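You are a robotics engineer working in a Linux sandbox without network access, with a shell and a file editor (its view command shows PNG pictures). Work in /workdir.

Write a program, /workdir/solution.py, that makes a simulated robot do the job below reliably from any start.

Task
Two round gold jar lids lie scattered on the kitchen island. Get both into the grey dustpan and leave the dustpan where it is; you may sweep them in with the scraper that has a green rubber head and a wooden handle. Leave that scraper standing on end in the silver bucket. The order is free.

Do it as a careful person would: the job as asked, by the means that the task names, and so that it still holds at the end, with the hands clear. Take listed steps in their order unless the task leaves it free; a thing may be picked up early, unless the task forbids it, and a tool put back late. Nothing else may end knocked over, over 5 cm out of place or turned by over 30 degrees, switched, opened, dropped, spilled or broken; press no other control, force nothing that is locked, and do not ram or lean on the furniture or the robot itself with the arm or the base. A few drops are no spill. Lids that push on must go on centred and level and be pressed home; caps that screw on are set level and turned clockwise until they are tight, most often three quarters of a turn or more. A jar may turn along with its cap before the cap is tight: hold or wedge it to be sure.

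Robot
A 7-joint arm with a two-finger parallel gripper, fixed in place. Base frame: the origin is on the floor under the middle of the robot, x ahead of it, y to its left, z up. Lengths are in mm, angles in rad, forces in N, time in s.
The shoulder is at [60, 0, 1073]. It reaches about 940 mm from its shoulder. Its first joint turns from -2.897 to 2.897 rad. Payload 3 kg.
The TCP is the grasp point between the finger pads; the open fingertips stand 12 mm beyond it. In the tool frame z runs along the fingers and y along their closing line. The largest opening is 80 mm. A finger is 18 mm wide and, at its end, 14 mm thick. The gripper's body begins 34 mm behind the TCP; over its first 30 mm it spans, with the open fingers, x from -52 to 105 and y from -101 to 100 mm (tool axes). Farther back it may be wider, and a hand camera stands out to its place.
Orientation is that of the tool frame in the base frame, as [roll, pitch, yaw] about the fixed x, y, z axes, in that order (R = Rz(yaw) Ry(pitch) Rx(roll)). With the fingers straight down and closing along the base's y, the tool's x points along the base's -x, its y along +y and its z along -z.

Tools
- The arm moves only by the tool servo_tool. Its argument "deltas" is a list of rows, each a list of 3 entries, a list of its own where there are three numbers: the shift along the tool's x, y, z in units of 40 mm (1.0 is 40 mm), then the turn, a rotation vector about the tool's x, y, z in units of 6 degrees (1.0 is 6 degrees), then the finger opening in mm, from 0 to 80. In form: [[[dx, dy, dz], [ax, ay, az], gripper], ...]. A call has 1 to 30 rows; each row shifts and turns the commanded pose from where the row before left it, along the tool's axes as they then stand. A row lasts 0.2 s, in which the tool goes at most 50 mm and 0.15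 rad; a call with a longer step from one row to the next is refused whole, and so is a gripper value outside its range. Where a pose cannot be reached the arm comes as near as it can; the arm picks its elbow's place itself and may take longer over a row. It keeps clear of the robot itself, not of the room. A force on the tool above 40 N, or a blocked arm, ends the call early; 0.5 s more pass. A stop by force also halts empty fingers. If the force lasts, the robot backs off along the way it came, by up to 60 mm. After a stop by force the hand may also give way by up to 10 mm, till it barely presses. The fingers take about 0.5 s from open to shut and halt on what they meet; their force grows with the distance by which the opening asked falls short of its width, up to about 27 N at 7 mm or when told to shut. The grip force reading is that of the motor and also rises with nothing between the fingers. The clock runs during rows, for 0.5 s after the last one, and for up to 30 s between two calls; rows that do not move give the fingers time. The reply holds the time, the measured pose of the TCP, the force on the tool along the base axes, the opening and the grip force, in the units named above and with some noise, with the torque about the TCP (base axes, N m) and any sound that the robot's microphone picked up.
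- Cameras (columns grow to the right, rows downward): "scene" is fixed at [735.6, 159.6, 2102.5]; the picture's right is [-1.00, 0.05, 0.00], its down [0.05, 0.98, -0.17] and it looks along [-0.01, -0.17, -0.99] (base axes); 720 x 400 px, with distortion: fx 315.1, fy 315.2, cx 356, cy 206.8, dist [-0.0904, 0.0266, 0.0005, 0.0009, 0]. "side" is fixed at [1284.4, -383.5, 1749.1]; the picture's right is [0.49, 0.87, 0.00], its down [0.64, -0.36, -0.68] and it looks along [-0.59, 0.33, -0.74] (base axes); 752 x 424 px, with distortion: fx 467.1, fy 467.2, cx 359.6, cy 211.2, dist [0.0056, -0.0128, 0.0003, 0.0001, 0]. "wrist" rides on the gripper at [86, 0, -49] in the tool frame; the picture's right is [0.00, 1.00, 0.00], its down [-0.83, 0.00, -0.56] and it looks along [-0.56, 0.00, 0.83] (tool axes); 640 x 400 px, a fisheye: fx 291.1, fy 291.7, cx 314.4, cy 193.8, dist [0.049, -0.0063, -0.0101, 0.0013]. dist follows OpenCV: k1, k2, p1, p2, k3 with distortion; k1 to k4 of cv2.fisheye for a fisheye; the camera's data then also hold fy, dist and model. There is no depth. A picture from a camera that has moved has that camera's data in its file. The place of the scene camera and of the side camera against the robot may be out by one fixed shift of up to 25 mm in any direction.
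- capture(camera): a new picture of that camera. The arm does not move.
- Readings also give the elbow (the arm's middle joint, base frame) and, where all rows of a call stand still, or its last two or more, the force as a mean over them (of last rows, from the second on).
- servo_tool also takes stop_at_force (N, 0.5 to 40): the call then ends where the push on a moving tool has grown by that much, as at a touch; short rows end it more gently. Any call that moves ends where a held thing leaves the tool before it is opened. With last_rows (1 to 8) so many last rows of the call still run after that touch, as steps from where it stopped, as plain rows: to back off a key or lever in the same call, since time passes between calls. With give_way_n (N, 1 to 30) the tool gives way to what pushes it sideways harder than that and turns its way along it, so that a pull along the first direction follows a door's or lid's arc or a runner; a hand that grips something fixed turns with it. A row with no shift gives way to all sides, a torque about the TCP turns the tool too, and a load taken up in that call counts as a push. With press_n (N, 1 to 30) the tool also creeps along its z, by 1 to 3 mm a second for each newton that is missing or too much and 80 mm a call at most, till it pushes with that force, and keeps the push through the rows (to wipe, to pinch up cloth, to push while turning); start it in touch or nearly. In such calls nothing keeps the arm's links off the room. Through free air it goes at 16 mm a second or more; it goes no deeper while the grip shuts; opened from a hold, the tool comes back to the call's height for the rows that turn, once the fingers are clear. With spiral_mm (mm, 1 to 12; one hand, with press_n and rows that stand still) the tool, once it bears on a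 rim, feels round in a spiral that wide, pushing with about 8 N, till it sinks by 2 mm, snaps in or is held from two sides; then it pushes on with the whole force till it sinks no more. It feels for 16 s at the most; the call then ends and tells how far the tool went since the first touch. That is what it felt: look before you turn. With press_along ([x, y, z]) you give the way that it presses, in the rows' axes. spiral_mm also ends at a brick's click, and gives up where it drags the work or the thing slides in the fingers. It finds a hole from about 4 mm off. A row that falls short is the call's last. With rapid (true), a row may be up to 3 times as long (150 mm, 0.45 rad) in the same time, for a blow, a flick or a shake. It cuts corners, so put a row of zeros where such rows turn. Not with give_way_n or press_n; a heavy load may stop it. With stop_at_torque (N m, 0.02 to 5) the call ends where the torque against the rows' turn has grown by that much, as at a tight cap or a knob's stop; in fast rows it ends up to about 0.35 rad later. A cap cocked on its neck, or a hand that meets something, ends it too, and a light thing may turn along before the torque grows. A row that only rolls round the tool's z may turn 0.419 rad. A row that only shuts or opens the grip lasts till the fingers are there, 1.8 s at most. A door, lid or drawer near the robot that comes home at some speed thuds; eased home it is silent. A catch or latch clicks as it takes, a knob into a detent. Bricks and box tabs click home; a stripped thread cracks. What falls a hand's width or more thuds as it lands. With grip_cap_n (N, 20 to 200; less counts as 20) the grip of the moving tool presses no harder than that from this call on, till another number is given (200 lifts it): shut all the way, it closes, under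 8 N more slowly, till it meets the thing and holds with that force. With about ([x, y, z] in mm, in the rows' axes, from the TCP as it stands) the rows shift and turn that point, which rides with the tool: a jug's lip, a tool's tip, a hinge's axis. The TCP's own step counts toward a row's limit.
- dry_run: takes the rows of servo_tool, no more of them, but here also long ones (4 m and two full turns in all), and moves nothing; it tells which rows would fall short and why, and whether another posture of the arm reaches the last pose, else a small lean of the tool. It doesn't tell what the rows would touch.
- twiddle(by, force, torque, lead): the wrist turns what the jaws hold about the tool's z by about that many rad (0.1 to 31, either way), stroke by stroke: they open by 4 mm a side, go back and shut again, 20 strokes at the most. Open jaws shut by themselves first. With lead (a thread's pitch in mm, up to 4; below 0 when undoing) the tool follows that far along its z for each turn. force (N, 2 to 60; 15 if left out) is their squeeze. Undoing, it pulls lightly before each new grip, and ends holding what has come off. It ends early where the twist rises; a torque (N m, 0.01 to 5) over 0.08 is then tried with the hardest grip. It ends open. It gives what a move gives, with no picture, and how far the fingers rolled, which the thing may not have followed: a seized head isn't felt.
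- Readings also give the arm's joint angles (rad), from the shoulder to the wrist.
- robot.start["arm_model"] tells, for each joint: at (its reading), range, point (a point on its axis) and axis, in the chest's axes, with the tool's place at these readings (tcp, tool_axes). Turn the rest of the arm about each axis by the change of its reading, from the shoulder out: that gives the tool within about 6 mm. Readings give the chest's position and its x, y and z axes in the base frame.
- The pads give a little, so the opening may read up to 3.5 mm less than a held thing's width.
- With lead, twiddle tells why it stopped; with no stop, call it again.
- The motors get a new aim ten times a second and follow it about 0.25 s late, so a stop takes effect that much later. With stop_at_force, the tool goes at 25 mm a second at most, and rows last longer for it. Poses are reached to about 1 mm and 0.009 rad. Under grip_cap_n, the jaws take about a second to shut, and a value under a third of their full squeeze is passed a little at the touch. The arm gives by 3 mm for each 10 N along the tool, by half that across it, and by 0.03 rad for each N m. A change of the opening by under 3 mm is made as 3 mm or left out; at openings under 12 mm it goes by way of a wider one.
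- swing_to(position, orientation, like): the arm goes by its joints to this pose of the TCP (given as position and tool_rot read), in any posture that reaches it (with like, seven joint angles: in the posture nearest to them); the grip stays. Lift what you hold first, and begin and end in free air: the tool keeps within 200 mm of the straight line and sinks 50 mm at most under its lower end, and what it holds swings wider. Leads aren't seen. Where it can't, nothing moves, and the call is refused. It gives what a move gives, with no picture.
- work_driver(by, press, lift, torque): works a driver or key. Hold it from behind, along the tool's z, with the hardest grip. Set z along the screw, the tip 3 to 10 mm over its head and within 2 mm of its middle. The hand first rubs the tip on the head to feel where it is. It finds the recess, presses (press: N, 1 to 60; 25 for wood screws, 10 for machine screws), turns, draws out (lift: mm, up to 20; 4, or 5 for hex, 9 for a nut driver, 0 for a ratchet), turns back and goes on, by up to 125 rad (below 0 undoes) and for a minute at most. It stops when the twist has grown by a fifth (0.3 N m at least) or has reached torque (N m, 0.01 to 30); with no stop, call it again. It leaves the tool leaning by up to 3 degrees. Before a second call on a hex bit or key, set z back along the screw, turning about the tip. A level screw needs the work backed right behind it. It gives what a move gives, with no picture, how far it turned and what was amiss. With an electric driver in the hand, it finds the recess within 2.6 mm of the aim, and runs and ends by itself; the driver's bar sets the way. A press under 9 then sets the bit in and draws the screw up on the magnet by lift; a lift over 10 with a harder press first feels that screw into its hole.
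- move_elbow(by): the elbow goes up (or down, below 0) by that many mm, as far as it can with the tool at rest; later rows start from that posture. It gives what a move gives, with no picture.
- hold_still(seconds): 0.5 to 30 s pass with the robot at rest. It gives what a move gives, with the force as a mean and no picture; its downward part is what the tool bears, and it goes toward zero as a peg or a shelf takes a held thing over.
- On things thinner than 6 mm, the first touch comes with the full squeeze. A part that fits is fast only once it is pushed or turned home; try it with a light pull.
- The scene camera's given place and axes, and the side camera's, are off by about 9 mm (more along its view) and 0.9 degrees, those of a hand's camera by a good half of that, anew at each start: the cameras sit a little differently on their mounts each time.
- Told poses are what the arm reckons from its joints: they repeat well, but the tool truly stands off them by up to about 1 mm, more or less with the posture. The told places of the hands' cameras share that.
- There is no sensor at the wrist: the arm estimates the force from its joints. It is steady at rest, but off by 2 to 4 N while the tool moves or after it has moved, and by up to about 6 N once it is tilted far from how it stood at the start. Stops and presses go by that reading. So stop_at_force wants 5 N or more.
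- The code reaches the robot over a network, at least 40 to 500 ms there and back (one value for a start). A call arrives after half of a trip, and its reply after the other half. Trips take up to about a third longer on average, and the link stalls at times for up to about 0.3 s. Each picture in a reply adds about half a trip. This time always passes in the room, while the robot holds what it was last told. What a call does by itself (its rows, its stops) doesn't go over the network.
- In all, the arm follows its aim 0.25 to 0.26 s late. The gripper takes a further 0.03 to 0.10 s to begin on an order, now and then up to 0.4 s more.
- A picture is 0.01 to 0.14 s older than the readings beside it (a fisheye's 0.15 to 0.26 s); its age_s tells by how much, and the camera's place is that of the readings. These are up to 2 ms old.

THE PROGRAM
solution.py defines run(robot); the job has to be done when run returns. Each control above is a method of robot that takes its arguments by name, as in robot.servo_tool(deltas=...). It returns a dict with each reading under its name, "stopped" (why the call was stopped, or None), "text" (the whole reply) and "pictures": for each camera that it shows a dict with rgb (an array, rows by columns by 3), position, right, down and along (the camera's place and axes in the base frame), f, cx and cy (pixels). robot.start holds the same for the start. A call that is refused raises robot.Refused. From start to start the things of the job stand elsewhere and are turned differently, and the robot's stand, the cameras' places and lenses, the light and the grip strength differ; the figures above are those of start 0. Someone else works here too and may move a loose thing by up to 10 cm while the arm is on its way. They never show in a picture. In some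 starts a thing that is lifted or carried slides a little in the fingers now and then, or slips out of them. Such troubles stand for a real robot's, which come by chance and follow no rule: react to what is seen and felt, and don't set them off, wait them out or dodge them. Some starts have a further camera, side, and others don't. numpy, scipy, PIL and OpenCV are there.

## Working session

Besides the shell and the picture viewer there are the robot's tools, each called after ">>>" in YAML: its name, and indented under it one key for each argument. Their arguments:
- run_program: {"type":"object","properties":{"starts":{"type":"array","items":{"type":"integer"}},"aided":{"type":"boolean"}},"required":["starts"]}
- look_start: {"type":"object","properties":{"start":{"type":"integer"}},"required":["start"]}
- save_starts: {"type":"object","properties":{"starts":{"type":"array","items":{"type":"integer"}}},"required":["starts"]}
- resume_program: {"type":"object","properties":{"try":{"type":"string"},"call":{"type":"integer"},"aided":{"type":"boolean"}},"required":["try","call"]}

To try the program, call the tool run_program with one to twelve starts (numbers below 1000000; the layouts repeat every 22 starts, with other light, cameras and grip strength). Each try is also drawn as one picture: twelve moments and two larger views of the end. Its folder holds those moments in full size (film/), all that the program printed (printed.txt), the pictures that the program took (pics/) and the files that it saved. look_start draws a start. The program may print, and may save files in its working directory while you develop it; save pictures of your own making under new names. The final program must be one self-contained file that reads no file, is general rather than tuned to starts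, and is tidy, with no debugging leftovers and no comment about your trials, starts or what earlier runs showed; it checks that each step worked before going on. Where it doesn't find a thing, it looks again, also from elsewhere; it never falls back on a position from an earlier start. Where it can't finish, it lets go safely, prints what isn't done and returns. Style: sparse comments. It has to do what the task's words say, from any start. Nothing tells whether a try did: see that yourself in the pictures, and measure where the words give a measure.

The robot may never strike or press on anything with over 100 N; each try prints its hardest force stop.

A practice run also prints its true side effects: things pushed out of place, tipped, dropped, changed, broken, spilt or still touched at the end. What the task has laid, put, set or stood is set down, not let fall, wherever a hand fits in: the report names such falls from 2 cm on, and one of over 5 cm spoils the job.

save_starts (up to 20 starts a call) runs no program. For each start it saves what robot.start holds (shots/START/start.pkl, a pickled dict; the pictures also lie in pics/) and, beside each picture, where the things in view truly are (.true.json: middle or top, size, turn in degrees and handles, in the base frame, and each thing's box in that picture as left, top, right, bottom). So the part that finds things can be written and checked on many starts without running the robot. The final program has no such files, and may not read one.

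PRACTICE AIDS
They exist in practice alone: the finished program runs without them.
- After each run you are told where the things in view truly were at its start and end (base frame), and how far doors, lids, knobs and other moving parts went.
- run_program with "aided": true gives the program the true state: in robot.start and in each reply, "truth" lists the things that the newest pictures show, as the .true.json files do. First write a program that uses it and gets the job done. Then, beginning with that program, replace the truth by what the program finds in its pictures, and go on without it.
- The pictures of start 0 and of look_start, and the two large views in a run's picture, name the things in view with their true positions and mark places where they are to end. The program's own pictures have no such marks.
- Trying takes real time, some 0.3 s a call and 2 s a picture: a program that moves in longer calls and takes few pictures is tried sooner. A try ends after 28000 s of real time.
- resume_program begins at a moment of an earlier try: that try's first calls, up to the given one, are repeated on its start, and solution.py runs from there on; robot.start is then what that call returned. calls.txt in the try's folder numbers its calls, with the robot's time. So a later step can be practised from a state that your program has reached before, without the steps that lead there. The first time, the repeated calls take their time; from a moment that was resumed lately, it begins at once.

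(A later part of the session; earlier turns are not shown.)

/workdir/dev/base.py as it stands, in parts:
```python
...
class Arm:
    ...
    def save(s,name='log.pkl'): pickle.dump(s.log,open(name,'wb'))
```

>>> run_program:
  starts: [66,67,68,69,70,71,72,73,74,75,76,77]
  aided: false

```text
start 66: the program ran to its end; ended at 223 s after 116 calls; force stops 0; side effects: none; picture: runs/021_start66/film.png
truly, at the start (base frame, mm): salsa jar lid middle [740.0, 30.0, 922.0], turned -180.0 degrees; dustpan middle [850.0, 318.0, 947.0], turned -90.0 degrees; pesto jar lid middle [830.0, -20.0, 922.0], turned -180.0 degrees; bowl scraper middle [940.0, -101.0, 919.0], turned -180.0 degrees; ice bucket top [780.0, -210.0, 919.0], turned -180.0 degrees
truly, at the end (base frame, mm): salsa jar lid middle [791.0, 268.0, 926.0], turned -172.0 degrees; dustpan middle [850.0, 318.0, 947.0], turned -90.0 degrees; pesto jar lid middle [877.0, 244.0, 927.0], turned -67.0 degrees; bowl scraper middle [727.0, -158.0, 1056.0], turned 136.0 degrees; ice bucket top [779.0, -207.0, 919.0], turned -178.0 degrees; ice bucket middle [779.0, -207.0, 1000.0], turned -178.0 degrees
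truly, parts that move: bag clip jaw turns from 0 (shut) to 20 (open) degrees: -0 at the start, -0 to -0 on the way, -0 at the end
Both lids lie in the dustpan and the scraper stands in the bucket.

start 67: the program ran to its end; ended at 199 s after 107 calls; force stops 0; side effects: none; picture: runs/021_start67/film.png
truly, at the start (base frame, mm): salsa jar lid middle [670.0, 140.0, 922.0], turned -90.0 degrees; dustpan middle [382.0, 250.0, 947.0], turned 0.0 degrees; pesto jar lid middle [720.0, 230.0, 922.0], turned -90.0 degrees; bowl scraper middle [815.0, 333.0, 919.0], turned -177.0 degrees; ice bucket top [910.0, 180.0, 919.0], turned -90.0 degrees; near bar stool middle [500.0, -31.0, 541.0], turned 180.0 degrees
truly, at the end (base frame, mm): salsa jar lid middle [455.0, 270.0, 927.0], turned -113.0 degrees; dustpan middle [382.0, 250.0, 947.0], turned 0.0 degrees; pesto jar lid middle [412.0, 201.0, 926.0], turned 97.0 degrees; bowl scraper middle [861.0, 131.0, 1053.0], turned -129.0 degrees; ice bucket top [909.0, 179.0, 919.0], turned -91.0 degrees
truly, parts that move: bag clip jaw turns from 0 (shut) to 20 (open) degrees: -0 at the start, -0 to -0 on the way, -0 at the end
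Both lids lie in the dustpan and the scraper stands in the bucket.

start 68: the program ran to its end; ended at 249 s after 121 calls; force stops 0; side effects: none; picture: runs/021_start68/film.png
truly, at the start (base frame, mm): salsa jar lid middle [670.0, 140.0, 922.0], turned -90.0 degrees; dustpan middle [382.0, 250.0, 947.0], turned 0.0 degrees; pesto jar lid middle [720.0, 230.0, 922.0], turned -90.0 degrees; bowl scraper middle [851.0, 348.0, 919.0], turned 176.0 degrees; ice bucket top [910.0, 180.0, 919.0], turned -90.0 degrees; napkin pack middle [390.0, 600.0, 997.0], turned -78.0 degrees; napkin holder middle [390.0, 600.0, 981.0], turned -78.0 degrees; bouquet middle [689.0, 592.0, 1227.0], turned -90.0 degrees; pen middle [620.0, 420.0, 919.0], turned -15.0 degrees
truly, at the end (base frame, mm): salsa jar lid middle [451.0, 217.0, 926.0], turned -81.0 degrees; dustpan middle [382.0, 250.0, 947.0], turned 0.0 degrees; pesto jar lid middle [450.0, 308.0, 926.0], turned 31.0 degrees; bowl scraper middle [860.0, 131.0, 1055.0], turned -132.0 degrees; ice bucket top [910.0, 180.0, 919.0], turned -90.0 degrees
truly, parts that move: bag clip jaw turns from 0 (shut) to 20 (open) degrees: -0 at the start, -0 to -0 on the way, -0 at the end
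Both lids lie in the dustpan and the scraper stands in the bucket.

start 69: the program ran to its end; ended at 342 s after 175 calls; force stops 0; side effects: none; picture: runs/021_start69/film.png
truly, at the start (base frame, mm): salsa jar lid middle [670.0, 140.0, 922.0], turned -90.0 degrees; dustpan middle [382.0, 250.0, 947.0], turned 0.0 degrees; pesto jar lid middle [720.0, 230.0, 922.0], turned -90.0 degrees; bowl scraper middle [801.0, 340.0, 919.0], turned -90.0 degrees; ice bucket top [910.0, 180.0, 919.0], turned -90.0 degrees; near bar stool middle [500.0, -31.0, 541.0], turned 180.0 degrees
truly, at the end (base frame, mm): salsa jar lid middle [454.0, 271.0, 926.0], turned -127.0 degrees; dustpan middle [382.0, 250.0, 947.0], turned 0.0 degrees; pesto jar lid middle [414.0, 203.0, 926.0], turned 98.0 degrees; bowl scraper middle [860.0, 128.0, 1054.0], turned -131.0 degrees; ice bucket top [909.0, 178.0, 919.0], turned -91.0 degrees
truly, parts that move: bag clip jaw turns from 0 (shut) to 20 (open) degrees: -0 at the start, -0 to -0 on the way, -0 at the end
Trying again: it slipped out of the fingers.
Trying again: it slipped out of the fingers.
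Both lids lie in the dustpan and the scraper stands in the bucket.

start 70: the program ran to its end; ended at 474 s after 211 calls; force stops 0; side effects: none; picture: runs/021_start70/film.png
truly, at the start (base frame, mm): salsa jar lid middle [670.0, 140.0, 922.0], turned -90.0 degrees; dustpan middle [382.0, 250.0, 947.0], turned 0.0 degrees; pesto jar lid middle [720.0, 230.0, 922.0], turned -90.0 degrees; bowl scraper middle [809.0, 335.0, 919.0], turned -5.0 degrees; ice bucket top [910.0, 180.0, 919.0], turned -90.0 degrees; napkin pack middle [390.0, 600.0, 997.0], turned -78.0 degrees; napkin holder middle [390.0, 600.0, 981.0], turned -78.0 degrees; bouquet middle [689.0, 592.0, 1227.0], turned -90.0 degrees
truly, at the end (base frame, mm): salsa jar lid middle [460.0, 267.0, 927.0], turned -125.0 degrees; dustpan middle [382.0, 250.0, 947.0], turned 0.0 degrees; pesto jar lid middle [419.0, 200.0, 926.0], turned 100.0 degrees; bowl scraper middle [864.0, 143.0, 1041.0], turned -125.0 degrees; ice bucket top [907.0, 174.0, 919.0], turned -94.0 degrees
truly, parts that move: bag clip jaw turns from 0 (shut) to 20 (open) degrees: -0 at the start, -0 to -0 on the way, -0 at the end
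Trying again: the fingers did not get hold of it.
Trying again: it slipped out of the fingers.
Both lids lie in the dustpan and the scraper stands in the bucket.

start 71: the program ran to its end; ended at 192 s after 106 calls; force stops 0; side effects: none; picture: runs/021_start71/film.png
truly, at the start (base frame, mm): salsa jar lid middle [670.0, 190.0, 922.0], turned -90.0 degrees; dustpan middle [382.0, 300.0, 947.0], turned 0.0 degrees; pesto jar lid middle [720.0, 280.0, 922.0], turned -90.0 degrees; bowl scraper middle [783.0, 390.0, 919.0], turned 175.0 degrees; ice bucket top [910.0, 230.0, 919.0], turned -90.0 degrees; pen middle [620.0, 470.0, 919.0], turned -15.0 degrees
truly, at the end (base frame, mm): salsa jar lid middle [451.0, 319.0, 926.0], turned -112.0 degrees; dustpan middle [382.0, 300.0, 947.0], turned 0.0 degrees; pesto jar lid middle [452.0, 227.0, 926.0], turned 106.0 degrees; bowl scraper middle [858.0, 178.0, 1054.0], turned -124.0 degrees; ice bucket top [909.0, 227.0, 919.0], turned -92.0 degrees
truly, parts that move: bag clip jaw turns from 0 (shut) to 20 (open) degrees: -0 at the start, -0 to -0 on the way, -0 at the end
Both lids lie in the dustpan and the scraper stands in the bucket.

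start 72: the program ran to its end; ended at 257 s after 126 calls; force stops 0; side effects: none; picture: runs/021_start72/film.png
truly, at the start (base frame, mm): salsa jar lid middle [375.0, 573.0, 922.0], turned -45.0 degrees; dustpan middle [93.0, 447.0, 947.0], turned 45.0 degrees; pesto jar lid middle [346.0, 672.0, 922.0], turned -45.0 degrees; bowl scraper middle [395.0, 897.0, 919.0], turned -148.0 degrees; ice bucket top [516.0, 771.0, 919.0], turned -45.0 degrees
truly, at the end (base frame, mm): salsa jar lid middle [186.0, 466.0, 927.0], turned 12.0 degrees; dustpan middle [93.0, 447.0, 947.0], turned 45.0 degrees; pesto jar lid middle [120.0, 529.0, 927.0], turned 98.0 degrees; bowl scraper middle [515.0, 694.0, 1055.0], turned -82.0 degrees; ice bucket top [520.0, 764.0, 919.0], turned -50.0 degrees
truly, parts that move: bag clip jaw turns from 0 (shut) to 20 (open) degrees: -0 at the start, -0 to -0 on the way, -0 at the end
Both lids lie in the dustpan and the scraper stands in the bucket.

start 73: the program ran to its end; ended at 316 s after 163 calls; force stops 0; side effects: none; picture: runs/021_start73/film.png
truly, at the start (base frame, mm): salsa jar lid middle [670.0, 90.0, 922.0], turned -90.0 degrees; dustpan middle [302.0, 320.0, 947.0], turned -1.0 degrees; pesto jar lid middle [720.0, 180.0, 922.0], turned -90.0 degrees; bowl scraper middle [914.0, 326.0, 919.0], turned -178.0 degrees; ice bucket top [910.0, 130.0, 919.0], turned -90.0 degrees
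truly, at the end (base frame, mm): salsa jar lid middle [377.0, 356.0, 927.0], turned -100.0 degrees; dustpan middle [302.0, 320.0, 947.0], turned -1.0 degrees; pesto jar lid middle [380.0, 268.0, 927.0], turned 99.0 degrees; bowl scraper middle [859.0, 79.0, 1054.0], turned -132.0 degrees; ice bucket top [909.0, 128.0, 919.0], turned -92.0 degrees
truly, parts that move: bag clip jaw turns from 0 (shut) to 20 (open) degrees: -0 at the start, -0 to -0 on the way, -0 at the end
Trying again: it slipped out of the fingers.
Trying again: the fingers did not get hold of it.
Both lids lie in the dustpan and the scraper stands in the bucket.

start 74: the program ran to its end; ended at 350 s after 180 calls; force stops 0; side effects: none; picture: runs/021_start74/film.png
truly, at the start (base frame, mm): salsa jar lid middle [740.0, 30.0, 922.0], turned -180.0 degrees; dustpan middle [850.0, 318.0, 947.0], turned -90.0 degrees; pesto jar lid middle [830.0, -20.0, 922.0], turned -180.0 degrees; bowl scraper middle [920.0, -10.0, 919.0], turned -91.0 degrees; ice bucket top [780.0, -210.0, 919.0], turned -180.0 degrees
truly, at the end (base frame, mm): salsa jar lid middle [797.0, 244.0, 927.0], turned 129.0 degrees; dustpan middle [850.0, 318.0, 947.0], turned -90.0 degrees; pesto jar lid middle [885.0, 243.0, 927.0], turned -96.0 degrees; bowl scraper middle [731.0, -162.0, 1052.0], turned 132.0 degrees; ice bucket top [779.0, -209.0, 919.0], turned -179.0 degrees; ice bucket middle [779.0, -209.0, 1000.0], turned -179.0 degrees
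truly, parts that move: bag clip jaw turns from 0 (shut) to 20 (open) degrees: -0 at the start, -0 to -0 on the way, -0 at the end
Both lids lie in the dustpan and the scraper stands in the bucket.

start 75: the program ran to its end; ended at 312 s after 141 calls; force stops 0; side effects: none; picture: runs/021_start75/film.png
truly, at the start (base frame, mm): salsa jar lid middle [670.0, 190.0, 922.0], turned -90.0 degrees; dustpan middle [382.0, 300.0, 947.0], turned 0.0 degrees; pesto jar lid middle [720.0, 280.0, 922.0], turned -90.0 degrees; bowl scraper middle [711.0, 392.0, 919.0], turned -180.0 degrees; ice bucket top [910.0, 230.0, 919.0], turned -90.0 degrees
truly, at the end (base frame, mm): salsa jar lid middle [460.0, 269.0, 927.0], turned -84.0 degrees; dustpan middle [388.0, 300.0, 947.0], turned -2.0 degrees; pesto jar lid middle [457.0, 360.0, 926.0], turned 113.0 degrees; bowl scraper middle [860.0, 181.0, 1053.0], turned -124.0 degrees; ice bucket top [909.0, 229.0, 919.0], turned -91.0 degrees; ice bucket middle [909.0, 229.0, 1000.0], turned -91.0 degrees
truly, parts that move: bag clip jaw turns from 0 (shut) to 20 (open) degrees: -0 at the start, -0 to -0 on the way, -0 at the end
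Trying again: it slipped out of the fingers.
Trying again: it slipped out of the fingers.
Both lids lie in the dustpan and the scraper stands in the bucket.

start 76: the program ran to its end; ended at 192 s after 104 calls; force stops 0; side effects: none; picture: runs/021_start76/film.png
truly, at the start (base frame, mm): salsa jar lid middle [670.0, 140.0, 922.0], turned -90.0 degrees; dustpan middle [382.0, 250.0, 947.0], turned 0.0 degrees; pesto jar lid middle [720.0, 230.0, 922.0], turned -90.0 degrees; bowl scraper middle [819.0, 327.0, 919.0], turned 178.0 degrees; ice bucket top [910.0, 180.0, 919.0], turned -90.0 degrees; napkin pack middle [390.0, 600.0, 997.0], turned -78.0 degrees; napkin holder middle [390.0, 600.0, 981.0], turned -78.0 degrees; bouquet middle [689.0, 592.0, 1227.0], turned -90.0 degrees
truly, at the end (base frame, mm): salsa jar lid middle [452.0, 271.0, 926.0], turned -127.0 degrees; dustpan middle [382.0, 250.0, 947.0], turned 0.0 degrees; pesto jar lid middle [453.0, 180.0, 926.0], turned 122.0 degrees; bowl scraper middle [860.0, 130.0, 1054.0], turned -127.0 degrees; ice bucket top [909.0, 178.0, 919.0], turned -91.0 degrees; ice bucket middle [909.0, 178.0, 1000.0], turned -91.0 degrees
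truly, parts that move: bag clip jaw turns from 0 (shut) to 20 (open) degrees: -0 at the start, -0 to -0 on the way, -0 at the end
Both lids lie in the dustpan and the scraper stands in the bucket.

start 77: the program ran to its end; ended at 224 s after 104 calls; force stops 0; side effects: none; picture: runs/021_start77/film.png
truly, at the start (base frame, mm): salsa jar lid middle [670.0, 90.0, 922.0], turned -90.0 degrees; dustpan middle [382.0, 200.0, 947.0], turned 0.0 degrees; pesto jar lid middle [720.0, 180.0, 922.0], turned -90.0 degrees; bowl scraper middle [833.0, 277.0, 919.0], turned -173.0 degrees; ice bucket top [910.0, 130.0, 919.0], turned -90.0 degrees; napkin pack middle [390.0, 550.0, 997.0], turned -78.0 degrees; bouquet middle [689.0, 542.0, 1227.0], turned -90.0 degrees; napkin holder middle [390.0, 550.0, 981.0], turned -78.0 degrees; flower vase middle [670.0, 540.0, 1025.0], turned -90.0 degrees; pen middle [620.0, 370.0, 919.0], turned -15.0 degrees
truly, at the end (base frame, mm): salsa jar lid middle [455.0, 173.0, 927.0], turned -82.0 degrees; dustpan middle [382.0, 200.0, 947.0], turned 0.0 degrees; pesto jar lid middle [455.0, 262.0, 927.0], turned -74.0 degrees; bowl scraper middle [857.0, 78.0, 1054.0], turned -130.0 degrees; ice bucket top [908.0, 127.0, 919.0], turned -92.0 degrees
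truly, parts that move: bag clip jaw turns from 0 (shut) to 20 (open) degrees: -0 at the start, -0 to -0 on the way, -0 at the end
Both lids lie in the dustpan and the scraper stands in the bucket.
```

View /workdir/runs/021_start70/film.png

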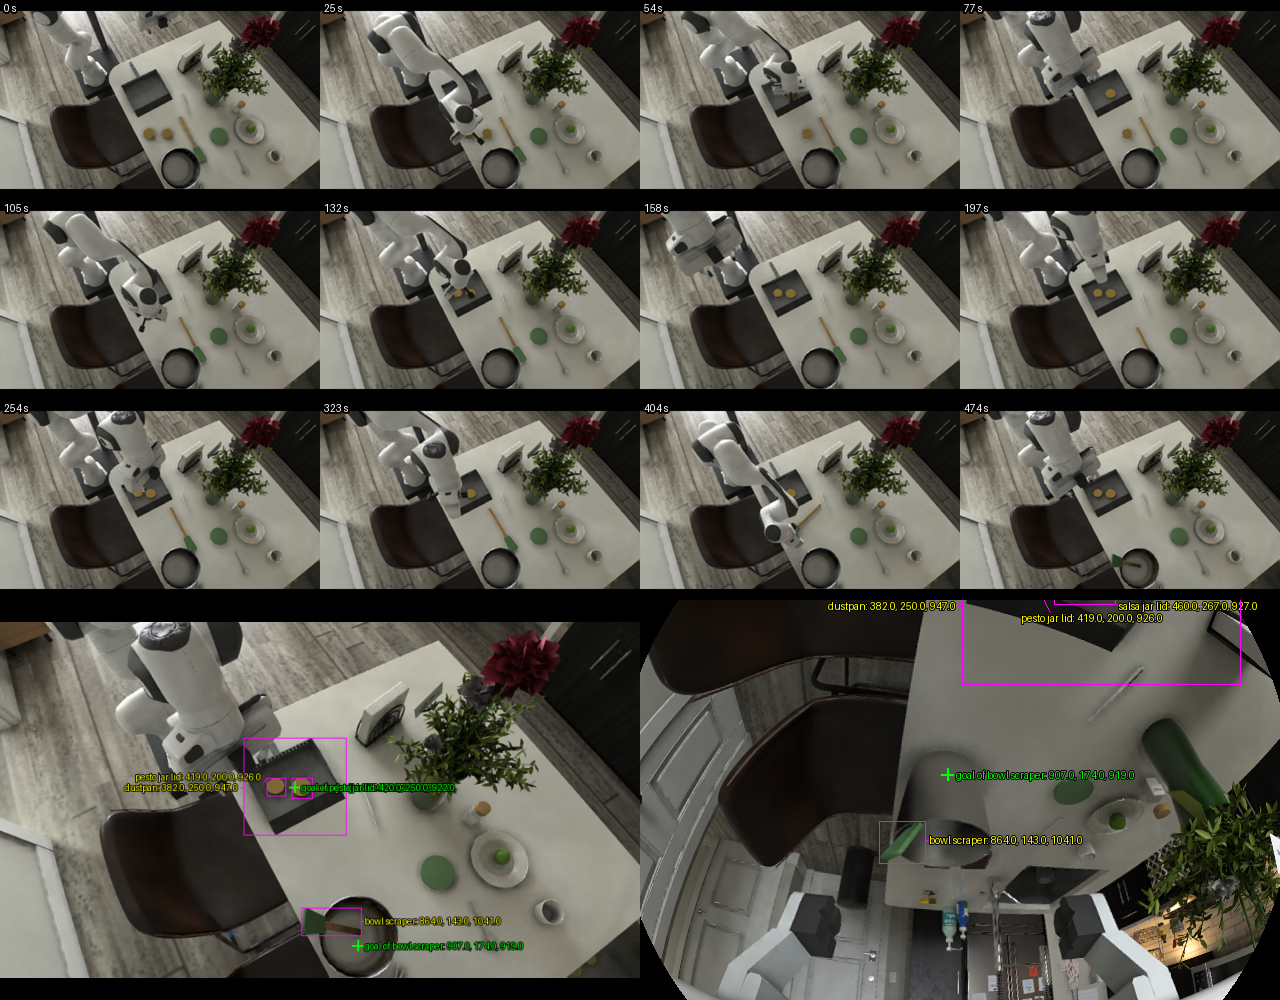

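View /workdir/runs/021_start75/film.png

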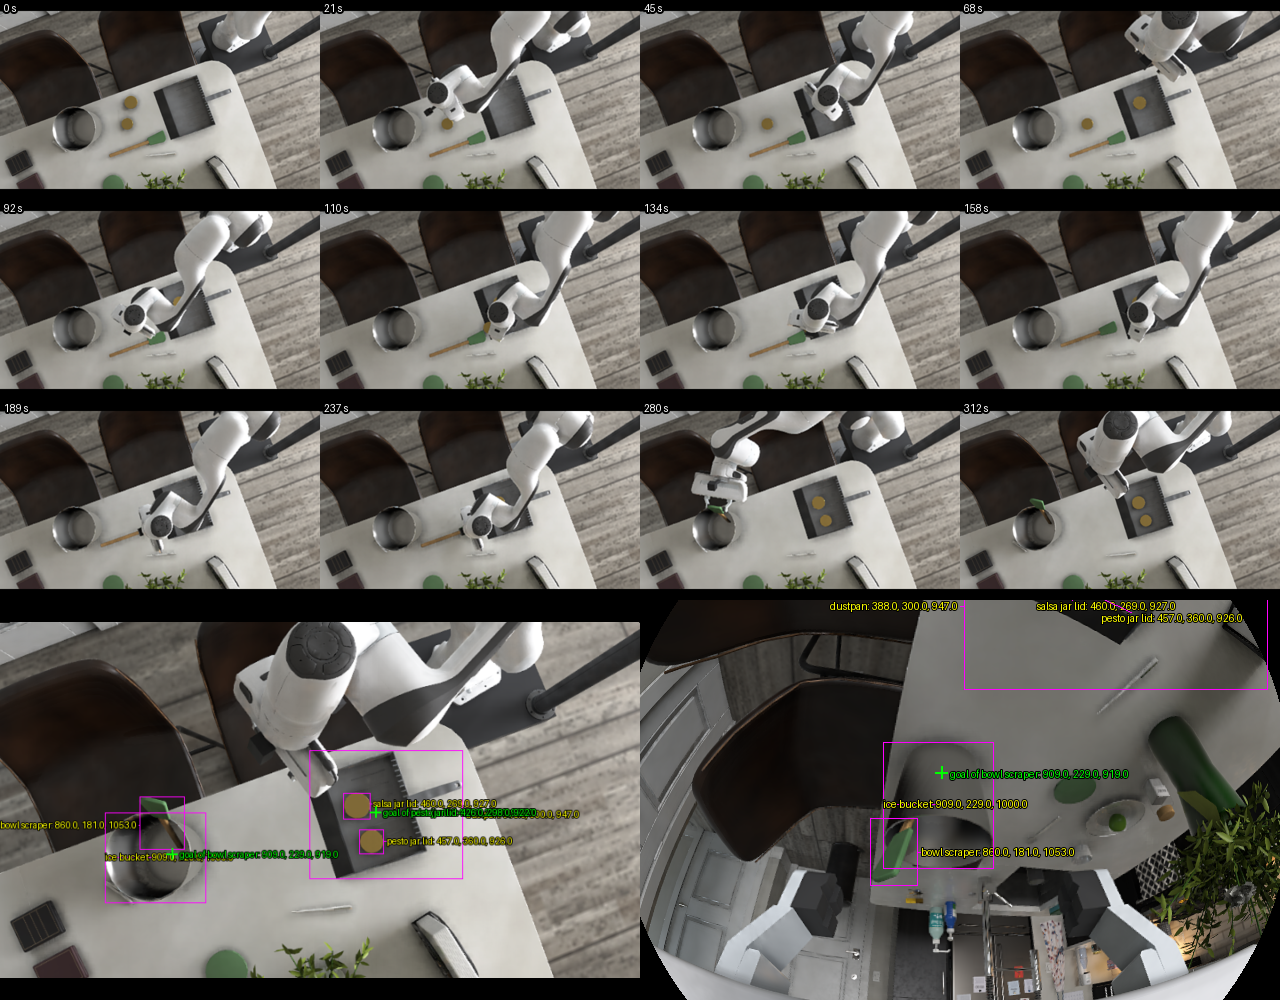

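```bash
cd /workdir/runs; ls 021_start75 021_start75/film 021_start75/pics | head -80; cut -c1-220 021_start75/calls.txt | head -150
```

```text
021_start75:
calls.txt
film
film.png
pics
printed.txt
solution.py

021_start75/film:
00_0s.png
01_21s.png
02_45s.png
03_68s.png
04_92s.png
05_110s.png
06_134s.png
07_158s.png
08_189s.png
09_237s.png
10_280s.png
11_312s.png

021_start75/pics:
000_scene.json
000_scene.png
000_side.json
000_side.png
000_wrist.json
000_wrist.png
003_wrist.json
003_wrist.png
006_wrist.json
006_wrist.png
013_wrist.json
013_wrist.png
022_wrist.json
022_wrist.png
039_wrist.json
039_wrist.png
042_wrist.json
042_wrist.png
046_wrist.json
046_wrist.png
060_wrist.json
060_wrist.png
072_wrist.json
072_wrist.png
075_wrist.json
075_wrist.png
077_wrist.json
077_wrist.png
090_wrist.json
090_wrist.png
105_wrist.json
105_wrist.png
107_wrist.json
107_wrist.png
111_wrist.json
111_wrist.png
126_wrist.json
126_wrist.png
128_wrist.json
128_wrist.png
132_wrist.json
132_wrist.png
141_wrist.json
141_wrist.png
154_wrist.json
154_wrist.png
161_wrist.json
161_wrist.png
172_wrist.json
172_wrist.png
175_wrist.json
175_wrist.png
1 2.0 s swing_to
2 3.9 s swing_to
3 4.8 s capture
4 8.4 s swing_to
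5 9.3 s capture
6 14.8 s swing_to
7 17.0 s swing_to
8 19.3 s swing_to
9 21.5 s swing_to
10 22.4 s capture
11 24.8 s servo_tool
12 28.5 s servo_tool
13 30.3 s servo_tool
14 32.1 s servo_tool
15 34.9 s swing_to
16 36.3 s swing_to
17 37.2 s capture
18 38.9 s servo_tool
19 44.7 s servo_tool
20 46.8 s servo_tool
21 50.4 s servo_tool
22 51.6 s servo_tool
23 53.4 s servo_tool
24 55.9 s servo_tool
25 57.7 s servo_tool
26 60.8 s swing_to
27 63.0 s swing_to
28 65.2 s swing_to
29 67.4 s swing_to
30 68.2 s capture
31 72.0 s swing_to
32 72.8 s capture
33 77.1 s swing_to
34 78.8 s swing_to
35 79.7 s capture
36 81.9 s servo_tool
37 85.6 s servo_tool
38 87.5 s servo_tool
39 89.2 s servo_tool
40 92.3 s swing_to
41 94.1 s swing_to
42 95.8 s swing_to
43 97.7 s swing_to
44 99.4 s swing_to
45 100.7 s swing_to
46 101.6 s capture
47 103.2 s servo_tool
48 105.7 s servo_tool
49 109.8 s servo_tool
50 111.9 s servo_tool
51 113.9 s servo_tool
52 116.8 s swing_to
53 118.8 s swing_to
54 120.8 s swing_to
55 121.7 s capture
56 125.5 s swing_to
57 126.4 s capture
58 130.8 s swing_to
59 131.7 s capture
60 133.9 s servo_tool
61 137.7 s servo_tool
62 139.5 s servo_tool
63 141.2 s servo_tool
64 143.6 s swing_to
65 145.4 s swing_to
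66 147.1 s swing_to
67 149.0 s swing_to
68 150.3 s swing_to
69 151.2 s capture
70 152.9 s servo_tool
71 158.4 s servo_tool
72 160.4 s servo_tool
73 163.7 s servo_tool
74 164.8 s servo_tool
75 166.6 s servo_tool
76 169.2 s servo_tool
77 171.2 s servo_tool
78 174.3 s swing_to
79 176.3 s swing_to
80 178.3 s swing_to
81 179.1 s capture
82 182.8 s swing_to
83 183.7 s capture
84 187.4 s swing_to
85 189.1 s swing_to
86 190.0 s capture
87 191.5 s servo_tool
88 193.3 s servo_tool
89 196.7 s servo_tool
90 200.1 s servo_tool
91 201.2 s servo_tool
92 203.5 s servo_tool
93 205.5 s servo_tool
94 207.4 s servo_tool
95 209.4 s servo_tool
96 211.8 s swing_to
97 213.5 s swing_to
98 215.2 s swing_to
99 216.1 s capture
100 219.9 s swing_to
101 220.8 s capture
102 224.5 s swing_to
103 226.1 s swing_to
104 227.0 s capture
105 228.6 s servo_tool
106 230.3 s servo_tool
107 233.7 s servo_tool
108 237.3 s servo_tool
109 238.5 s servo_tool
110 240.3 s servo_tool
111 243.0 s servo_tool
112 243.9 s capture
113 247.2 s swing_to
114 248.8 s swing_to
115 250.3 s swing_to
116 252.0 s swing_to
117 253.6 s swing_to
118 255.2 s swing_to
119 256.9 s swing_to
120 258.7 s swing_to
121 260.2 s swing_to
122 261.7 s swing_to
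123 263.3 s swing_to
124 264.1 s capture
125 266.5 s servo_tool
126 271.6 s servo_tool
127 276.6 s servo_tool
128 279.8 s servo_tool
129 280.6 s capture
130 284.1 s servo_tool
131 290.0 s servo_tool
132 291.8 s servo_tool
133 294.8 s servo_tool
134 297.4 s swing_to
135 299.7 s swing_to
136 302.3 s swing_to
137 304.2 s swing_to
138 306.4 s swing_to
139 307.2 s capture
140 310.7 s swing_to
141 311.6 s capture
```

>>> run_program:
  starts: [78,79,80,81,82,83,84,85,86,87,88,89]
  aided: false

```text
start 78: the program ran to its end; ended at 193 s after 107 calls; force stops 0; side effects: none; picture: runs/022_start78/film.png
truly, at the start (base frame, mm): salsa jar lid middle [375.0, 573.0, 922.0], turned -45.0 degrees; dustpan middle [93.0, 447.0, 947.0], turned 45.0 degrees; pesto jar lid middle [346.0, 672.0, 922.0], turned -45.0 degrees; bowl scraper middle [288.0, 767.0, 919.0], turned -134.0 degrees; ice bucket top [516.0, 771.0, 919.0], turned -45.0 degrees; napkin pack middle [-149.0, 700.0, 997.0], turned -33.0 degrees; napkin holder middle [-149.0, 700.0, 981.0], turned -33.0 degrees; pen middle [141.0, 735.0, 919.0], turned 30.0 degrees
truly, at the end (base frame, mm): salsa jar lid middle [163.0, 483.0, 927.0], turned -38.0 degrees; dustpan middle [93.0, 447.0, 947.0], turned 45.0 degrees; pesto jar lid middle [98.0, 545.0, 927.0], turned 76.0 degrees; bowl scraper middle [516.0, 696.0, 1054.0], turned -81.0 degrees; ice bucket top [518.0, 766.0, 919.0], turned -48.0 degrees
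truly, parts that move: bag clip jaw turns from 0 (shut) to 20 (open) degrees: -0 at the start, -0 to -0 on the way, -0 at the end
Both lids lie in the dustpan and the scraper stands in the bucket.

start 79: the program ran to its end; ended at 230 s after 125 calls; force stops 0; side effects: none; picture: runs/022_start79/film.png
truly, at the start (base frame, mm): salsa jar lid middle [670.0, 140.0, 922.0], turned -90.0 degrees; dustpan middle [382.0, 250.0, 947.0], turned 0.0 degrees; pesto jar lid middle [720.0, 230.0, 922.0], turned -90.0 degrees; bowl scraper middle [760.0, 321.0, 919.0], turned -175.0 degrees; ice bucket top [910.0, 180.0, 919.0], turned -90.0 degrees; napkin pack middle [390.0, 600.0, 997.0], turned -78.0 degrees
truly, at the end (base frame, mm): salsa jar lid middle [458.0, 269.0, 927.0], turned -127.0 degrees; dustpan middle [382.0, 250.0, 947.0], turned 0.0 degrees; pesto jar lid middle [460.0, 181.0, 927.0], turned -56.0 degrees; bowl scraper middle [856.0, 126.0, 1055.0], turned -132.0 degrees; ice bucket top [907.0, 174.0, 919.0], turned -94.0 degrees
truly, parts that move: bag clip jaw turns from 0 (shut) to 20 (open) degrees: -0 at the start, -0 to -0 on the way, -0 at the end
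Trying again: the scraper is no longer where it lay.
Trying again: it slipped out of the fingers.
Both lids lie in the dustpan and the scraper stands in the bucket.

start 80: the program ran to its end; ended at 246 s after 122 calls; force stops 0; side effects: none; picture: runs/022_start80/film.png
truly, at the start (base frame, mm): salsa jar lid middle [740.0, 30.0, 922.0], turned -180.0 degrees; dustpan middle [850.0, 318.0, 947.0], turned -90.0 degrees; pesto jar lid middle [830.0, -20.0, 922.0], turned -180.0 degrees; bowl scraper middle [940.0, -101.0, 919.0], turned -180.0 degrees; ice bucket top [780.0, -210.0, 919.0], turned -180.0 degrees; near bar stool middle [569.0, 200.0, 541.0], turned 90.0 degrees
truly, at the end (base frame, mm): salsa jar lid middle [795.0, 261.0, 926.0], turned -52.0 degrees; dustpan middle [850.0, 318.0, 947.0], turned -90.0 degrees; pesto jar lid middle [883.0, 240.0, 927.0], turned -96.0 degrees; bowl scraper middle [729.0, -159.0, 1054.0], turned 136.0 degrees; ice bucket top [778.0, -208.0, 919.0], turned -180.0 degrees; ice bucket middle [778.0, -208.0, 1000.0], turned -180.0 degrees
truly, parts that move: bag clip jaw turns from 0 (shut) to 20 (open) degrees: -0 at the start, -0 to -0 on the way, -0 at the end
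Both lids lie in the dustpan and the scraper stands in the bucket.

start 81: the program ran to its end; ended at 242 s after 116 calls; force stops 0; side effects: none; picture: runs/022_start81/film.png
truly, at the start (base frame, mm): salsa jar lid middle [740.0, 30.0, 922.0], turned 180.0 degrees; dustpan middle [850.0, 318.0, 947.0], turned -90.0 degrees; pesto jar lid middle [830.0, -20.0, 922.0], turned 180.0 degrees; bowl scraper middle [940.0, -101.0, 919.0], turned 180.0 degrees; ice bucket top [780.0, -210.0, 919.0], turned 180.0 degrees
truly, at the end (base frame, mm): salsa jar lid middle [802.0, 242.0, 927.0], turned 142.0 degrees; dustpan middle [850.0, 318.0, 947.0], turned -90.0 degrees; pesto jar lid middle [891.0, 239.0, 927.0], turned -98.0 degrees; bowl scraper middle [730.0, -159.0, 1054.0], turned 134.0 degrees; ice bucket top [778.0, -209.0, 919.0], turned 179.0 degrees; ice bucket middle [778.0, -209.0, 1000.0], turned 179.0 degrees
truly, parts that move: bag clip jaw turns from 0 (shut) to 20 (open) degrees: -0 at the start, -0 to -0 on the way, -0 at the end
Both lids lie in the dustpan and the scraper stands in the bucket.

start 82: the program ran to its end; ended at 250 s after 125 calls; force stops 0; side effects: none; picture: runs/022_start82/film.png
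truly, at the start (base frame, mm): salsa jar lid middle [670.0, 140.0, 922.0], turned -90.0 degrees; dustpan middle [382.0, 250.0, 947.0], turned 0.0 degrees; pesto jar lid middle [720.0, 230.0, 922.0], turned -90.0 degrees; bowl scraper middle [855.0, 358.0, 919.0], turned 167.0 degrees; ice bucket top [910.0, 180.0, 919.0], turned -90.0 degrees; napkin pack middle [390.0, 600.0, 997.0], turned -78.0 degrees; napkin holder middle [390.0, 600.0, 981.0], turned -78.0 degrees; bouquet middle [689.0, 592.0, 1227.0], turned -90.0 degrees
truly, at the end (base frame, mm): salsa jar lid middle [447.0, 218.0, 926.0], turned -82.0 degrees; dustpan middle [382.0, 250.0, 947.0], turned 0.0 degrees; pesto jar lid middle [448.0, 310.0, 926.0], turned 31.0 degrees; bowl scraper middle [859.0, 128.0, 1056.0], turned -130.0 degrees; ice bucket top [909.0, 179.0, 919.0], turned -90.0 degrees
truly, parts that move: bag clip jaw turns from 0 (shut) to 20 (open) degrees: -0 at the start, -0 to -0 on the way, -0 at the end
Both lids lie in the dustpan and the scraper stands in the bucket.

start 83: the program ran to its end; ended at 238 s after 122 calls; force stops 0; side effects: none; picture: runs/022_start83/film.png
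truly, at the start (base frame, mm): salsa jar lid middle [740.0, 30.0, 922.0], turned -180.0 degrees; dustpan middle [850.0, 318.0, 947.0], turned -90.0 degrees; pesto jar lid middle [830.0, -20.0, 922.0], turned -180.0 degrees; bowl scraper middle [940.0, -101.0, 919.0], turned -180.0 degrees; ice bucket top [780.0, -210.0, 919.0], turned -180.0 degrees
truly, at the end (base frame, mm): salsa jar lid middle [804.0, 240.0, 927.0], turned -172.0 degrees; dustpan middle [850.0, 318.0, 947.0], turned -90.0 degrees; pesto jar lid middle [891.0, 238.0, 927.0], turned -66.0 degrees; bowl scraper middle [728.0, -158.0, 1054.0], turned 133.0 degrees; ice bucket top [776.0, -207.0, 919.0], turned 180.0 degrees; ice bucket middle [776.0, -207.0, 1000.0], turned 180.0 degrees
truly, parts that move: bag clip jaw turns from 0 (shut) to 20 (open) degrees: -0 at the start, -0 to -0 on the way, -0 at the end
Both lids lie in the dustpan and the scraper stands in the bucket.

start 84: the program ran to its end; ended at 245 s after 125 calls; force stops 0; side effects: none; picture: runs/022_start84/film.png
truly, at the start (base frame, mm): salsa jar lid middle [670.0, 140.0, 922.0], turned -90.0 degrees; dustpan middle [382.0, 250.0, 947.0], turned 0.0 degrees; pesto jar lid middle [720.0, 230.0, 922.0], turned -90.0 degrees; bowl scraper middle [853.0, 348.0, 919.0], turned 168.0 degrees; ice bucket top [910.0, 180.0, 919.0], turned -90.0 degrees; napkin pack middle [390.0, 600.0, 997.0], turned -78.0 degrees; napkin holder middle [390.0, 600.0, 981.0], turned -78.0 degrees
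truly, at the end (base frame, mm): salsa jar lid middle [453.0, 273.0, 926.0], turned -127.0 degrees; dustpan middle [382.0, 250.0, 947.0], turned 0.0 degrees; pesto jar lid middle [438.0, 207.0, 926.0], turned 120.0 degrees; bowl scraper middle [859.0, 126.0, 1056.0], turned -132.0 degrees; ice bucket top [909.0, 177.0, 919.0], turned -91.0 degrees
truly, parts that move: bag clip jaw turns from 0 (shut) to 20 (open) degrees: -0 at the start, -0 to -0 on the way, -0 at the end
Both lids lie in the dustpan and the scraper stands in the bucket.

start 85: the program ran to its end; ended at 190 s after 104 calls; force stops 0; side effects: none; picture: runs/022_start85/film.png
truly, at the start (base frame, mm): salsa jar lid middle [670.0, 140.0, 922.0], turned -90.0 degrees; dustpan middle [382.0, 250.0, 947.0], turned 0.0 degrees; pesto jar lid middle [720.0, 230.0, 922.0], turned -90.0 degrees; bowl scraper middle [791.0, 341.0, 919.0], turned -180.0 degrees; ice bucket top [910.0, 180.0, 919.0], turned -90.0 degrees
truly, at the end (base frame, mm): salsa jar lid middle [454.0, 268.0, 927.0], turned -113.0 degrees; dustpan middle [382.0, 250.0, 947.0], turned 0.0 degrees; pesto jar lid middle [415.0, 201.0, 926.0], turned 82.0 degrees; bowl scraper middle [856.0, 128.0, 1055.0], turned -128.0 degrees; ice bucket top [908.0, 176.0, 919.0], turned -92.0 degrees
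truly, parts that move: bag clip jaw turns from 0 (shut) to 20 (open) degrees: -0 at the start, -0 to -0 on the way, -0 at the end
Both lids lie in the dustpan and the scraper stands in the bucket.

start 86: the program ran to its end; ended at 269 s after 129 calls; force stops 0; side effects: none; picture: runs/022_start86/film.png
truly, at the start (base frame, mm): salsa jar lid middle [670.0, 90.0, 922.0], turned -90.0 degrees; dustpan middle [382.0, 200.0, 947.0], turned 0.0 degrees; pesto jar lid middle [720.0, 180.0, 922.0], turned -90.0 degrees; bowl scraper middle [745.0, 296.0, 919.0], turned 5.0 degrees; ice bucket top [910.0, 130.0, 919.0], turned -90.0 degrees; near bar stool middle [500.0, -81.0, 541.0], turned 180.0 degrees
truly, at the end (base frame, mm): salsa jar lid middle [454.0, 177.0, 927.0], turned -83.0 degrees; dustpan middle [382.0, 200.0, 947.0], turned 0.0 degrees; pesto jar lid middle [454.0, 267.0, 927.0], turned 35.0 degrees; bowl scraper middle [857.0, 81.0, 1053.0], turned -130.0 degrees; ice bucket top [908.0, 127.0, 919.0], turned -92.0 degrees; ice bucket middle [908.0, 127.0, 1000.0], turned -92.0 degrees
truly, parts that move: bag clip jaw turns from 0 (shut) to 20 (open) degrees: -0 at the start, -0 to -0 on the way, -0 at the end
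Both lids lie in the dustpan and the scraper stands in the bucket.

start 87: the program ran to its end; ended at 260 s after 121 calls; force stops 0; side effects: none; picture: runs/022_start87/film.png
truly, at the start (base frame, mm): salsa jar lid middle [670.0, 140.0, 922.0], turned -90.0 degrees; dustpan middle [382.0, 250.0, 947.0], turned 0.0 degrees; pesto jar lid middle [720.0, 230.0, 922.0], turned -90.0 degrees; bowl scraper middle [801.0, 340.0, 919.0], turned -90.0 degrees; ice bucket top [910.0, 180.0, 919.0], turned -90.0 degrees; pen middle [620.0, 420.0, 919.0], turned -15.0 degrees
truly, at the end (base frame, mm): salsa jar lid middle [455.0, 265.0, 927.0], turned -127.0 degrees; dustpan middle [382.0, 250.0, 947.0], turned 0.0 degrees; pesto jar lid middle [412.0, 196.0, 926.0], turned 98.0 degrees; bowl scraper middle [857.0, 130.0, 1054.0], turned -128.0 degrees; ice bucket top [908.0, 177.0, 919.0], turned -93.0 degrees
truly, parts that move: bag clip jaw turns from 0 (shut) to 20 (open) degrees: -0 at the start, -0 to -0 on the way, -0 at the end
Both lids lie in the dustpan and the scraper stands in the bucket.

start 88: the program ran to its end; ended at 226 s after 122 calls; force stops 0; side effects: none; picture: runs/022_start88/film.png
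truly, at the start (base frame, mm): salsa jar lid middle [740.0, 30.0, 922.0], turned 180.0 degrees; dustpan middle [850.0, 318.0, 947.0], turned -90.0 degrees; pesto jar lid middle [830.0, -20.0, 922.0], turned 180.0 degrees; bowl scraper middle [940.0, -101.0, 919.0], turned 180.0 degrees; ice bucket top [780.0, -210.0, 919.0], turned 180.0 degrees
truly, at the end (base frame, mm): salsa jar lid middle [791.0, 261.0, 926.0], turned -126.0 degrees; dustpan middle [850.0, 318.0, 947.0], turned -90.0 degrees; pesto jar lid middle [880.0, 242.0, 927.0], turned -66.0 degrees; bowl scraper middle [730.0, -162.0, 1053.0], turned 133.0 degrees; ice bucket top [779.0, -209.0, 919.0], turned -179.0 degrees; ice bucket middle [779.0, -209.0, 1000.0], turned -179.0 degrees
truly, parts that move: bag clip jaw turns from 0 (shut) to 20 (open) degrees: -0 at the start, -0 to -0 on the way, -0 at the end
Both lids lie in the dustpan and the scraper stands in the bucket.

start 89: the program ran to its end; ended at 177 s after 98 calls; force stops 0; side effects: none; picture: runs/022_start89/film.png
truly, at the start (base frame, mm): salsa jar lid middle [670.0, 140.0, 922.0], turned -90.0 degrees; dustpan middle [382.0, 250.0, 947.0], turned 0.0 degrees; pesto jar lid middle [720.0, 230.0, 922.0], turned -90.0 degrees; bowl scraper middle [815.0, 333.0, 919.0], turned -177.0 degrees; ice bucket top [910.0, 180.0, 919.0], turned -90.0 degrees
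truly, at the end (base frame, mm): salsa jar lid middle [457.0, 268.0, 927.0], turned -103.0 degrees; dustpan middle [382.0, 250.0, 947.0], turned 0.0 degrees; pesto jar lid middle [459.0, 179.0, 927.0], turned -58.0 degrees; bowl scraper middle [858.0, 128.0, 1055.0], turned -129.0 degrees; bouquet middle [689.0, 592.0, 1227.0], turned -90.0 degrees; pen middle [620.0, 420.0, 919.0], turned -15.0 degrees
truly, parts that move: bag clip jaw turns from 0 (shut) to 20 (open) degrees: -0 at the start, -0 to -0 on the way, -0 at the end
Both lids lie in the dustpan and the scraper stands in the bucket.
```

```bash
cd /workdir; python - <<'E'
import glob
from PIL import Image, ImageDraw
for run,lo in (('021',66),('022',78)):
    sheet=Image.new('RGB',(1920,1424))
    for i in range(12):
        d=f'runs/{run}_start{lo+i}'
        im=Image.open(sorted(glob.glob(d+'/film/*.png'))[-1]).convert('RGB').resize((640,356))
        ImageDraw.Draw(im).text((6,4),str(lo+i),fill=(255,255,0))
        sheet.paste(im,((i%3)*640,(i//3)*356))
    sheet.save(f'dev/ends_{run}.png')
E
md5sum solution.py runs/021_start66/solution.py runs/022_start89/solution.py; grep -c "slipped" runs/02[12]_*/printed.txt | grep -v ":0"; grep -h "Trying" runs/02[12]_*/printed.txt | sort | uniq -c
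```

```text
ff871455f5b21cfeaf20e00d2dd5d521  solution.py
ff871455f5b21cfeaf20e00d2dd5d521  runs/021_start66/solution.py
ff871455f5b21cfeaf20e00d2dd5d521  runs/022_start89/solution.py
runs/021_start69/printed.txt:2
runs/021_start70/printed.txt:1
runs/021_start73/printed.txt:1
runs/021_start75/printed.txt:2
runs/022_start79/printed.txt:1
      7 Trying again: it slipped out of the fingers.
      2 Trying again: the fingers did not get hold of it.
      1 Trying again: the scraper is no longer where it lay.
```

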